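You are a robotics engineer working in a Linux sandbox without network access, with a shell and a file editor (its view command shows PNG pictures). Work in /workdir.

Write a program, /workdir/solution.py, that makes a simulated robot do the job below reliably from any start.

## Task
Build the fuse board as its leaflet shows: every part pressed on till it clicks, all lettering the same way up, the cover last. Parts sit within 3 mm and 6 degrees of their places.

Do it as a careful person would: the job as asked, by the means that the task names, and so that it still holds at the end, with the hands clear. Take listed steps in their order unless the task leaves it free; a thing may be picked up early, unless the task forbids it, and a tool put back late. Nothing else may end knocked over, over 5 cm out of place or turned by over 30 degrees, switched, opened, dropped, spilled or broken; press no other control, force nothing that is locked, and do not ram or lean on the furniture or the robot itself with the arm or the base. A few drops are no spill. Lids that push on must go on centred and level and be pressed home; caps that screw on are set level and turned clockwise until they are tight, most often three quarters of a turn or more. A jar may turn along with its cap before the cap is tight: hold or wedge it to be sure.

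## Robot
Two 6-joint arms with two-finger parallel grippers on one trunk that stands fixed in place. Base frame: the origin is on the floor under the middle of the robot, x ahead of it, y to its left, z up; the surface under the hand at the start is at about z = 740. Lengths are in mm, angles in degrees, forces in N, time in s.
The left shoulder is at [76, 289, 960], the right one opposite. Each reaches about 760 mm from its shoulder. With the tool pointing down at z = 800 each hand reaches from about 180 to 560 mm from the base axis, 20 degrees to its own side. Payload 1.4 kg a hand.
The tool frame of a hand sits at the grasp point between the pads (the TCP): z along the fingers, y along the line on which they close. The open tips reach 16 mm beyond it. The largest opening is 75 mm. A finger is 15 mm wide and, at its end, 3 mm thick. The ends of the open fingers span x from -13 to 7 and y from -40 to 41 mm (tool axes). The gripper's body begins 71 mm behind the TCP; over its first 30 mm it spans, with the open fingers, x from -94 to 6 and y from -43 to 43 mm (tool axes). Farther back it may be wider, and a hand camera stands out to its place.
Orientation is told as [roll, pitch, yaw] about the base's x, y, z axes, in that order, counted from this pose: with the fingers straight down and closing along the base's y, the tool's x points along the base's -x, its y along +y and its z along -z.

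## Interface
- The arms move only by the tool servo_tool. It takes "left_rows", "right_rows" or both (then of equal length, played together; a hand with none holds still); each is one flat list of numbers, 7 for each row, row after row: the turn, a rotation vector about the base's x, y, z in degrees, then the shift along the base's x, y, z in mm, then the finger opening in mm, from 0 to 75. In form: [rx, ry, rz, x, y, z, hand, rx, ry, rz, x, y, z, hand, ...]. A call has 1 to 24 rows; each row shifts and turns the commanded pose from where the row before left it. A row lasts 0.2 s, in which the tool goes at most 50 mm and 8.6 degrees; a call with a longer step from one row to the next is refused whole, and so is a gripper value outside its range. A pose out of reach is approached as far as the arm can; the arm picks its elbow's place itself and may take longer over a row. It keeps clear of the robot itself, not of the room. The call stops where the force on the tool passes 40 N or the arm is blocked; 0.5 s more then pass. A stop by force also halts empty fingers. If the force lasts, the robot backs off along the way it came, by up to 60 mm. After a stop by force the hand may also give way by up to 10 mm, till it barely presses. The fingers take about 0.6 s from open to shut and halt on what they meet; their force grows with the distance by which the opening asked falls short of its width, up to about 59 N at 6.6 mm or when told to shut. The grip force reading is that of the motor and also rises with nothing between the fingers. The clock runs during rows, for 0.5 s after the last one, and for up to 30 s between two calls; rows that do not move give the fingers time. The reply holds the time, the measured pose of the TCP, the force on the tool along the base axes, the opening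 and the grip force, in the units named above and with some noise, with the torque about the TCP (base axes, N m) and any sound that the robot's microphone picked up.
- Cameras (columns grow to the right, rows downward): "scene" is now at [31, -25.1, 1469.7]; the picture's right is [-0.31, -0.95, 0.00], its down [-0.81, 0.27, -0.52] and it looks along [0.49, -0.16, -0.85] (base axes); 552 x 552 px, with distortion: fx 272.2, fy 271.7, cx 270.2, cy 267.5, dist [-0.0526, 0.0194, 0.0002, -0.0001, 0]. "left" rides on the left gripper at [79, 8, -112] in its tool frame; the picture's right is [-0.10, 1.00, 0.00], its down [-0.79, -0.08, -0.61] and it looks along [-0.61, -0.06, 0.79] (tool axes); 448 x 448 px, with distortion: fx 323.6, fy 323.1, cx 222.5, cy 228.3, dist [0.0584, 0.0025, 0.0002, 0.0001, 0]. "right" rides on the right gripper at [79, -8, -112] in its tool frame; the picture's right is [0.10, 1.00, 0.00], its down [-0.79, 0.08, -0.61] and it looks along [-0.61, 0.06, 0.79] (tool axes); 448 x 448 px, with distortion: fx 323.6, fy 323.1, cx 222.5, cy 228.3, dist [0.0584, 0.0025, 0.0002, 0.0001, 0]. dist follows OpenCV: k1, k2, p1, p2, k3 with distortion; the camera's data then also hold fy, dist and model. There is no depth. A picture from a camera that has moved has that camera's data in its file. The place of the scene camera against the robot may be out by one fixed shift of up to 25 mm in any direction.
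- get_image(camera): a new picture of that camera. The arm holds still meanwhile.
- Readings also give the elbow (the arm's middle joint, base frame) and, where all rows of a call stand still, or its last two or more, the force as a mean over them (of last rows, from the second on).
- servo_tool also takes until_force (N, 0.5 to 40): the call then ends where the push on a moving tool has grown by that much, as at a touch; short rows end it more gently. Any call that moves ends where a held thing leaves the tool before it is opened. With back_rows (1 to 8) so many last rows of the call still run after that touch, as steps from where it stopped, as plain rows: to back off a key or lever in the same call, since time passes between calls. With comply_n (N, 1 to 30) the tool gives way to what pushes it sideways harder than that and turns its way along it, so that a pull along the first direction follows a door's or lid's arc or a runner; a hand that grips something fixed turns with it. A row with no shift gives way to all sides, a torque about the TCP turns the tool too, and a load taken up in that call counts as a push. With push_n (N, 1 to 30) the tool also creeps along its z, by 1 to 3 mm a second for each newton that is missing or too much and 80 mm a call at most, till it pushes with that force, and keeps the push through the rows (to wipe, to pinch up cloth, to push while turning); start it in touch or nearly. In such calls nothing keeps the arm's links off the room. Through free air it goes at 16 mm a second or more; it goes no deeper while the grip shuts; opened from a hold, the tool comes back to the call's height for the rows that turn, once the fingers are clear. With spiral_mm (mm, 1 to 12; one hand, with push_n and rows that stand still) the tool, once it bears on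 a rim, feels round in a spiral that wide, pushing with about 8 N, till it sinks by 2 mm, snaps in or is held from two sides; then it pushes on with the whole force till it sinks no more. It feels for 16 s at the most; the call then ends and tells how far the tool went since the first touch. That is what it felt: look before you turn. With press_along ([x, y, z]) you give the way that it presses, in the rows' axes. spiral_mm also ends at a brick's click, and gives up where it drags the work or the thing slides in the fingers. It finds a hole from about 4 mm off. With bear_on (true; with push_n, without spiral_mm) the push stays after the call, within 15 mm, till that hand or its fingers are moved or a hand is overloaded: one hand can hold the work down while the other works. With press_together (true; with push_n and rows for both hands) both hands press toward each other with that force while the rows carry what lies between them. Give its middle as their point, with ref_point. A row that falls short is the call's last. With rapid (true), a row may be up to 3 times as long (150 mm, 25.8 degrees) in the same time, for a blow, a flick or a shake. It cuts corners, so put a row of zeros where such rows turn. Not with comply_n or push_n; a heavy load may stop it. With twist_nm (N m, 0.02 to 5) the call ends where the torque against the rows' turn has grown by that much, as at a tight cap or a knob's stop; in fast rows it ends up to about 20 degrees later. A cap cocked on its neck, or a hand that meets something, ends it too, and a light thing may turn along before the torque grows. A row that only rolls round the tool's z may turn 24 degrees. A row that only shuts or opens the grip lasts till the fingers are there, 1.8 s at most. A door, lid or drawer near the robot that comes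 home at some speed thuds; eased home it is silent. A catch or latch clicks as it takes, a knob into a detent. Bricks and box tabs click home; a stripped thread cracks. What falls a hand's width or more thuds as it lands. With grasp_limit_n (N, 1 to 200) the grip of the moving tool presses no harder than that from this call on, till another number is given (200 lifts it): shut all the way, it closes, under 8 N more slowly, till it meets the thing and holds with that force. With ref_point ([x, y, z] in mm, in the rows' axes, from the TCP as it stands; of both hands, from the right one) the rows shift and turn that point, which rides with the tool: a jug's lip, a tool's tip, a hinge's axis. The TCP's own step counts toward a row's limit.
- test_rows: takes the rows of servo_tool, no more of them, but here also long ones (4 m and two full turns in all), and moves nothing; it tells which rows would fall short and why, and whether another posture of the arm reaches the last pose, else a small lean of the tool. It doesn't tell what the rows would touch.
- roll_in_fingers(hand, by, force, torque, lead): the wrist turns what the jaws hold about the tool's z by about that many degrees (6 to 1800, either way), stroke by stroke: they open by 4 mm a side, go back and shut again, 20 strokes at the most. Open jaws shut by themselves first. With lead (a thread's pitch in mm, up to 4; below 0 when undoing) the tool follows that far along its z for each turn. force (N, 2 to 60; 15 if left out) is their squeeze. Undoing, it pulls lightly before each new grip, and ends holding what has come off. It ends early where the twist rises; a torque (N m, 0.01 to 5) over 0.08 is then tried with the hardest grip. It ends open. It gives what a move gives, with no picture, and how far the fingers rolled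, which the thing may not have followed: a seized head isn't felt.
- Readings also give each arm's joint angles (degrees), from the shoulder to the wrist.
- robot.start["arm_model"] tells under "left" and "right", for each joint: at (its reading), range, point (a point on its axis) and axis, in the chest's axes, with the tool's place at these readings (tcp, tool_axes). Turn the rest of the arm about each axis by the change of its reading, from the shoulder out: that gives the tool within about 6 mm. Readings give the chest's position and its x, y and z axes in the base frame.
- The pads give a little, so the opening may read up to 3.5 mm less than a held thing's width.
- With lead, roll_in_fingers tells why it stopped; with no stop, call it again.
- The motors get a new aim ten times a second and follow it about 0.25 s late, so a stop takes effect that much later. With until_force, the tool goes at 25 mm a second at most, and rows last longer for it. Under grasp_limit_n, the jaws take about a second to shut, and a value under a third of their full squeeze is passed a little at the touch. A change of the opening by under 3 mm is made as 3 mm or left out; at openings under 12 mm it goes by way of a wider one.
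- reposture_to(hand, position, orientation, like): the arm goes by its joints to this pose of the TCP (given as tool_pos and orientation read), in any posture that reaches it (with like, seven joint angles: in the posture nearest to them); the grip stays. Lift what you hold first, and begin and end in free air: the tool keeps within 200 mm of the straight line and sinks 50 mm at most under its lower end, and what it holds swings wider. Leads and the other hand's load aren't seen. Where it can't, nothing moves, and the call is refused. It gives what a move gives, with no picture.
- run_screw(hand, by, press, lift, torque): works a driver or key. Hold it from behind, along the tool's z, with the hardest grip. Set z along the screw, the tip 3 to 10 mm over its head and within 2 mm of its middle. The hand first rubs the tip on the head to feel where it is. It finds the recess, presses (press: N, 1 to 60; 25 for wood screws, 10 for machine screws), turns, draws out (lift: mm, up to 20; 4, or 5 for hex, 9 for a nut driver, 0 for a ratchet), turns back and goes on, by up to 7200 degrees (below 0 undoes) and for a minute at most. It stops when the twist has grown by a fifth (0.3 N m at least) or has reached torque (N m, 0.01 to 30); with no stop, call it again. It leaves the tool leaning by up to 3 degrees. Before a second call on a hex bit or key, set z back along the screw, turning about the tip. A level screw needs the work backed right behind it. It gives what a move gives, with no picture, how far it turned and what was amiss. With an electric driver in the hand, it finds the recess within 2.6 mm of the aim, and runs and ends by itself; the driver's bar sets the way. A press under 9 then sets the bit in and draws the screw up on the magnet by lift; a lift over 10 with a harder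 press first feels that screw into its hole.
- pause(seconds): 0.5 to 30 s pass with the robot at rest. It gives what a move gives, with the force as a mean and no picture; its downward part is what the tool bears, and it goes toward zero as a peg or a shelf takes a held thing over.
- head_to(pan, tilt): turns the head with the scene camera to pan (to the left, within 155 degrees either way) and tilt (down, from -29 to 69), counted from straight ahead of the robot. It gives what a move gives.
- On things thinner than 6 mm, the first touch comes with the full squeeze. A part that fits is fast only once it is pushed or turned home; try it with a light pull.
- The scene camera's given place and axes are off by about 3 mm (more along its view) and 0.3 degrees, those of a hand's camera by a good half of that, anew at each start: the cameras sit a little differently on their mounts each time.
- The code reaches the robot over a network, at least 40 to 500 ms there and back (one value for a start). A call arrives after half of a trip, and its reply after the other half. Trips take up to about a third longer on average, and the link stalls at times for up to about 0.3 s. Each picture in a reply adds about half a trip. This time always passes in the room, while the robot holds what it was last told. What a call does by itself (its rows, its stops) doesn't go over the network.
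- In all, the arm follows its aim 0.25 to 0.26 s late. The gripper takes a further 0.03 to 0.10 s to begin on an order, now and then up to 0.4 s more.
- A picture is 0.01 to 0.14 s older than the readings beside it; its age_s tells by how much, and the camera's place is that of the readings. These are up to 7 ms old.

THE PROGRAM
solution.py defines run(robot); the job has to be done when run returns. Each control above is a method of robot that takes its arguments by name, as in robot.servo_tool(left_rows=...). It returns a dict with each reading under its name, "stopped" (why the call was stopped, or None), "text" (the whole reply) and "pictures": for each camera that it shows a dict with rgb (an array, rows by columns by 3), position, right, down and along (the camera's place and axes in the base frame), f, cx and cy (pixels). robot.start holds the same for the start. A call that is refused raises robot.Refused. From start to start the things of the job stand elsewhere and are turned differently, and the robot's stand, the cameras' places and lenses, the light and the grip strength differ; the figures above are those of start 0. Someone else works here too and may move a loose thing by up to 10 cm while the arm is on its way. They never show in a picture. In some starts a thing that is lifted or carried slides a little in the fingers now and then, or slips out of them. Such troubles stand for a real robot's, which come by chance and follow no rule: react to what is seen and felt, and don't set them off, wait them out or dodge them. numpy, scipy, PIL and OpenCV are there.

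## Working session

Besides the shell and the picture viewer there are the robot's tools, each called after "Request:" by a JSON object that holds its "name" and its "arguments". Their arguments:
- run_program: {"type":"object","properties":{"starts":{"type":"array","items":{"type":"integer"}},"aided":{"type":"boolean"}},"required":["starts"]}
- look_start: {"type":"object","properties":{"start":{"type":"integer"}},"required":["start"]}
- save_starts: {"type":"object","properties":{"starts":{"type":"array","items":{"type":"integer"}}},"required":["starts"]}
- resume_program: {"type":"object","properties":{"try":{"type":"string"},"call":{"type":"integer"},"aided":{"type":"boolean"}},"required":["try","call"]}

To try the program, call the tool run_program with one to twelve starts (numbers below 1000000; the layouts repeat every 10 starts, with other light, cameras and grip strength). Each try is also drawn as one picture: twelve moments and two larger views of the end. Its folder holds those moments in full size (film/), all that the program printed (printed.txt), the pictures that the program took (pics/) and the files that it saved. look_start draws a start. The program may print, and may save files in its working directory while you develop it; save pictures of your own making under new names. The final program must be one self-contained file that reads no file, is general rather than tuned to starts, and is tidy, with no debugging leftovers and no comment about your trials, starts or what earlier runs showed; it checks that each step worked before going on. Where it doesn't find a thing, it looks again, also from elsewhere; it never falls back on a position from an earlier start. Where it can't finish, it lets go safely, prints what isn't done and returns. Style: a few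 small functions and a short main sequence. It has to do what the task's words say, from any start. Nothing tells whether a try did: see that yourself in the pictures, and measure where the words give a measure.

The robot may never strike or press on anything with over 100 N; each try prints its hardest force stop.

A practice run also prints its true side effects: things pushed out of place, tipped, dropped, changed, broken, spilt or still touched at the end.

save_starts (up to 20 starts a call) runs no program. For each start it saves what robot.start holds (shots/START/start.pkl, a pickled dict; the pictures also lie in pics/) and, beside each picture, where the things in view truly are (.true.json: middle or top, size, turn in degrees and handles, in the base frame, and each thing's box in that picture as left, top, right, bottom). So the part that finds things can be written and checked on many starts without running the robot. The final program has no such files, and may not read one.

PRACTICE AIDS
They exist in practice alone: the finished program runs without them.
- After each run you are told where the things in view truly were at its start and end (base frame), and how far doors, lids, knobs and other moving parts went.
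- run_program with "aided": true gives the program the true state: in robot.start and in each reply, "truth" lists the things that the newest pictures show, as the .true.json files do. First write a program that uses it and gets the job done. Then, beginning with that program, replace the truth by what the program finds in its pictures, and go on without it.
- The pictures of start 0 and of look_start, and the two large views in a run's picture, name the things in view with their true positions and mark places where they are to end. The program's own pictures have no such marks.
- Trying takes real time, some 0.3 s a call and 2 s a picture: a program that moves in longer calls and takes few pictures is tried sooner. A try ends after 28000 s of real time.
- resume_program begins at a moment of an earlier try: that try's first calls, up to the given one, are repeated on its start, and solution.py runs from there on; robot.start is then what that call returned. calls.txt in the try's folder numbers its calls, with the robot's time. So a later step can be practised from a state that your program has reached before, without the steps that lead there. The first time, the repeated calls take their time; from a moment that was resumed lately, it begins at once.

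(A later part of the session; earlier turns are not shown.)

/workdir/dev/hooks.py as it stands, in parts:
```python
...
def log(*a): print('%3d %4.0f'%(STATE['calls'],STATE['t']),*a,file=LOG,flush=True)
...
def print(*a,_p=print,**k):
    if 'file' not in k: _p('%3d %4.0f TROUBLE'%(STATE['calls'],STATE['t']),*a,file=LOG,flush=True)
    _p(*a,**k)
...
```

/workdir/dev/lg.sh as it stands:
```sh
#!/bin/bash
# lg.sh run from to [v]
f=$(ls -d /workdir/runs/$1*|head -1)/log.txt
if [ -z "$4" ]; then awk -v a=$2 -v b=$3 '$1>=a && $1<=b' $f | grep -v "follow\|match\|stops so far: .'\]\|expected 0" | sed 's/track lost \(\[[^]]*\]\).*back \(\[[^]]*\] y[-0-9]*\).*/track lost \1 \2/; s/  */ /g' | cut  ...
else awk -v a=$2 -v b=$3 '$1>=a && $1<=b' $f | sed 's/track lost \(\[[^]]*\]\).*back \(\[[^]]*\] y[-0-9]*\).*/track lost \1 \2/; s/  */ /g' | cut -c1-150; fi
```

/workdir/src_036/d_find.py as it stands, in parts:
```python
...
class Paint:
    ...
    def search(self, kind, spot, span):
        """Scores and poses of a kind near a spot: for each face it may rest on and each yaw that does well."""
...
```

```bash
cd /workdir; python3 - <<'EOF'
import re,glob,numpy as np
from collections import defaultdict
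S=defaultdict(list)
for f in sorted(glob.glob('runs/036_*/log.txt')):
    L=open(f).read().split('\n')
    for a,b in zip(L,L[1:]):
        m=re.search(r'match (.*?) ([-\d.]+) \[(.*?)\]',a)
        if m and (' off [' in b or 'held w' in b) and not m[1].startswith(('board','back')):
            d=np.array(m[3].split(),float);k=('fit' if ' off [' in b else 'pick',m[1]);S[k].append(float(m[2]))
            if k[0]=='fit' and (abs(d[:3]).max()>2.8 or abs(d[3:]).max()>3.5) or float(m[2])<.33: print(f[14:16],k,a[:8],m[2],d)
for k,v in sorted(S.items()): print(k,len(v),np.percentile(v,[0,10,50,90]).round(2))
EOF
```

```text
21 ('fit', 'fault current breaker') 268  581 0.25 [ 1.2 -0.   3.4  0.4 -3.7  0.2]
21 ('fit', 'yellow breaker') 297  634 0.40 [ 1.7 -0.4  4.4  0.4  1.2  0.6]
21 ('fit', 'cover') 708 1389 0.68 [ 0.  -0.   5.8 -0.8 -0.2  0.1]
25 ('fit', 'green earth bar') 181  413 0.31 [ 0.1  0.1  0.7  0.4 -0.7 -0. ]
25 ('fit', 'green breaker') 509 1080 0.43 [ 2.4 -1.3  3.7  0.7 -1.3  0. ]
27 ('fit', 'green earth bar') 191  442 0.31 [-1.3 -0.5  0.5  0.1  0.1 -0.3]
27 ('fit', 'green earth bar') 194  445 0.27 [ 0.4  0.4  0.5  0.1 -0.4 -0.5]
27 ('fit', 'green earth bar') 196  450 0.21 [ 1.1 -0.6 -1.6 -0.3 -2.2  0.6]
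27 ('fit', 'green earth bar') 200  455 0.23 [-1.   0.  -0.5  0.1 -0.4  0. ]
27 ('fit', 'green earth bar') 202  459 0.19 [ 0.9 -0.4 -1.3 -0.3 -2.   0.5]
27 ('fit', 'green earth bar') 206  464 0.22 [-1.6  0.3  0.1 -0.1  0.2  0.2]
27 ('fit', 'green earth bar') 208  469 0.18 [ 1.  -0.4 -1.6 -0.5 -1.9  0.6]
27 ('fit', 'green earth bar') 212  473 0.24 [-1.7  0.5 -0.5 -0.1 -0.3  0. ]
27 ('fit', 'green earth bar') 214  478 0.21 [ 0.3 -0.8 -0.6 -0.2 -1.3  0.4]
27 ('fit', 'green earth bar') 277  616 0.41 [-1.5  0.8 -3.2 -0.8  5.7 -0.7]
27 ('fit', 'fault current breaker') 395  848 0.51 [ 0.8 -0.7  3.9 -0.5 -4.7  0. ]
29 ('fit', 'blue neutral bar') 141  285 0.59 [-0.2 -0.1  0.6 -0.3  4.4 -0.4]
29 ('pick', 'black breaker') 528 1009 0.31 [ 0.4 -1.4 -0.6 -0.4 -0.4  0.4]
29 ('fit', 'cover') 843 1564 0.61 [-0.6 -0.  -0.3  1.3  4.2 -0.4]
29 ('fit', 'cover') 849 1574 0.64 [-0.9  0.6  0.5  1.2  3.8 -0.3]
29 ('fit', 'cover') 855 1584 0.54 [-1.5  0.1  0.1  0.3  7.1 -0.8]
('fit', 'black breaker') 30 [0.38 0.42 0.56 0.67]
('fit', 'blue breaker') 15 [0.37 0.4  0.52 0.63]
('fit', 'blue neutral bar') 28 [0.36 0.41 0.51 0.59]
('fit', 'cover') 90 [0.37 0.59 0.68 0.81]
('fit', 'fault current breaker') 15 [0.25 0.39 0.51 0.58]
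('fit', 'green breaker') 21 [0.43 0.47 0.55 0.61]
('fit', 'green earth bar') 30 [0.18 0.21 0.45 0.55]
('fit', 'main isolator') 15 [0.44 0.45 0.56 0.6 ]
('fit', 'yellow breaker') 24 [0.39 0.42 0.48 0.55]
('pick', 'black breaker') 18 [0.31 0.35 0.46 0.55]
('pick', 'blue breaker') 10 [0.37 0.39 0.44 0.53]
('pick', 'blue neutral bar') 23 [0.38 0.49 0.63 0.74]
('pick', 'cover') 10 [0.57 0.57 0.63 0.71]
('pick', 'fault current breaker') 13 [0.38 0.43 0.49 0.64]
('pick', 'green breaker') 17 [0.43 0.44 0.49 0.58]
('pick', 'green earth bar') 17 [0.35 0.49 0.61 0.77]
('pick', 'main isolator') 12 [0.46 0.49 0.56 0.63]
('pick', 'yellow breaker') 8 [0.41 0.42 0.46 0.52]
```

```bash
cd /workdir; dev/lg.sh 036_start27 176 200 v | grep -v follow; cd dev; python3 rec.py 036_start27 2 188 -188 191 -191 196 -196
```

```text
180 419 track lost [] [472.0, -163.0] y-74
180 419 PICK green earth bar [346.6 132.3] right x -15.0 lean 15
183 427 match green earth bar 0.33 [-5.4 25. 4.6 0. 2. -2.6] pic 183
183 427 expected 0.41
183 427 identify green earth bar 0.42 [339. 157.2 758.6] off [-7.6 24.9] yaw -12 up 1.00 ['green earth [345.0, 141.0] y-10 t90 z740.0'] pic 183
185 430 match green earth bar 0.33 [-6.9 -0.8 -0.2 -0.1 -0.4 -0.2] pic 185
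185 430 match green earth bar 0.34 [-7.7 -1. 0.2 -0.2 -1.3 -0.8] pic 185
189 437 match green earth bar 0.35 [ 0.6 1.1 -2.3 -0. 4.1 0.1] pic 189
189 437 held w 55.0 [ 1.6 1.1 -1.9 -0. 4.2 0.1]
189 437 INSERT green earth bar q [12.5 53.1 75.4 32.3 90.2 0.2]
191 442 match board45 0.63 [-0.6 4.3 3.9 2.6 -1.4 0.9] pic 191
191 442 match green earth bar 0.31 [-1.3 -0.5 0.5 0.1 0.1 -0.3] pic 191
191 442 off [ 8.1 0.5 23. 9.9 0.3 -0.9] [472.0, -163.0] y-74 t 0) green(53.6,63.7,26 y-1 t72)
194 445 match board45 0.66 [ 0.2 0.2 0.1 0.2 -0. 0.2] pic 194
194 445 match green earth bar 0.27 [ 0.4 0.4 0.5 0.1 -0.4 -0.5] pic 194
194 445 off [-1.9 3.2 15.1 12.7 2.5 0.1] [472.0, -163.0] y-74 t t0) green(43.7,65.5,16 y0 t70)
196 450 match board45 0.63 [-1.4 4.3 -3.5 -0.3 0.1 0.1] pic 196
196 450 match green earth bar 0.21 [ 1.1 -0.6 -1.6 -0.3 -2.2 0.6] pic 196
196 450 off [3.2 2.1 8.1 0.7 0.9 0.3] [472.0, -163.0] y-74 t t0) green(49.1,66.0,11 y0 t82)
200 455 match board45 0.55 [ 3.5 -2.1 5.6 0.6 -0.3 0.3] pic 200
200 455 match green earth bar 0.23 [-1. 0. -0.5 0.1 -0.4 0. ] pic 200
200 455 off [-4. -1.7 7.8 11. 2.4 -0.6] [473.0, -163.0] y-74 t t0) green(41.0,63.1,9 y0 t71)Traceback (most recent call last):
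  File "/workdir/dev/rec.py", line 34, in <module>
    r=at(R,abs(int(a)))[-1];ims.append(shown(r,k,plain=a[0]=='-'))
      ~~~~~~~~~~~~~~~~~^^^^
IndexError: list index out of range
```

View /workdir/m.png

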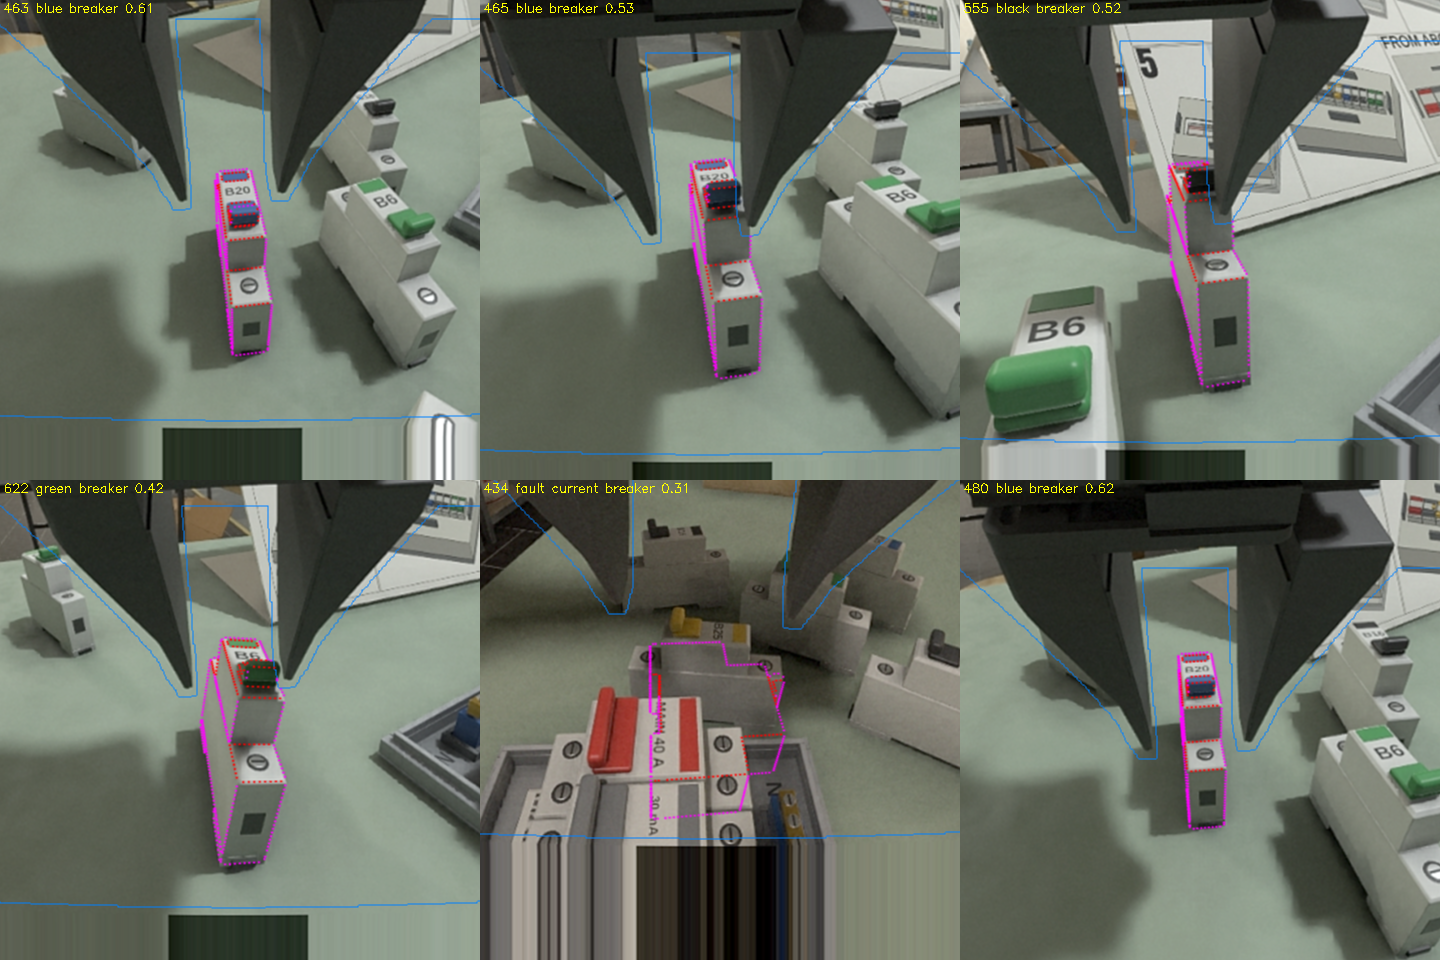

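```bash
cd /workdir; dev/lg.sh 036_start27 152 180 | grep -v follow; cd dev; python3 rec.py 036_start27 3.5 158 -158 183 -183 185 189
```

```text
152 355 -> None
155 362 track lost [] [472.0, -163.0] y-74
155 362 PICK green earth bar [324.4 -4.9] left x 90.0 lean 0
158 371 identify green earth bar 0.50 [321.6 -35.5 745.3] off [ -2.8 -30.7] yaw -169 up -0.01 [] pic 158
158 371 TROUBLE the green earth bar is not as expected
162 381 track lost [] [472.0, -163.0] y-74
162 381 PICK green earth bar [327.6 -11.5] left x 45.0 lean 45
165 389 identify fault current breaker 0.14 [348.4 -56.9 785.7] off [ 20.7 -45.3] yaw 71 up 1.00 [] pic 165
171 399 held w 55.0 [-1.2 -0.3 -1.2 0.2 -0.3 -0.1]
171 399 PUT [335.7 116.5 740. ] yaw -9
174 410 let_go [338.2 126.9 774.8] [-8.7, 0.0, 14.4]
180 419 track lost [] [472.0, -163.0] y-74
180 419 PICK green earth bar [346.6 132.3] right x -15.0 lean 15
```

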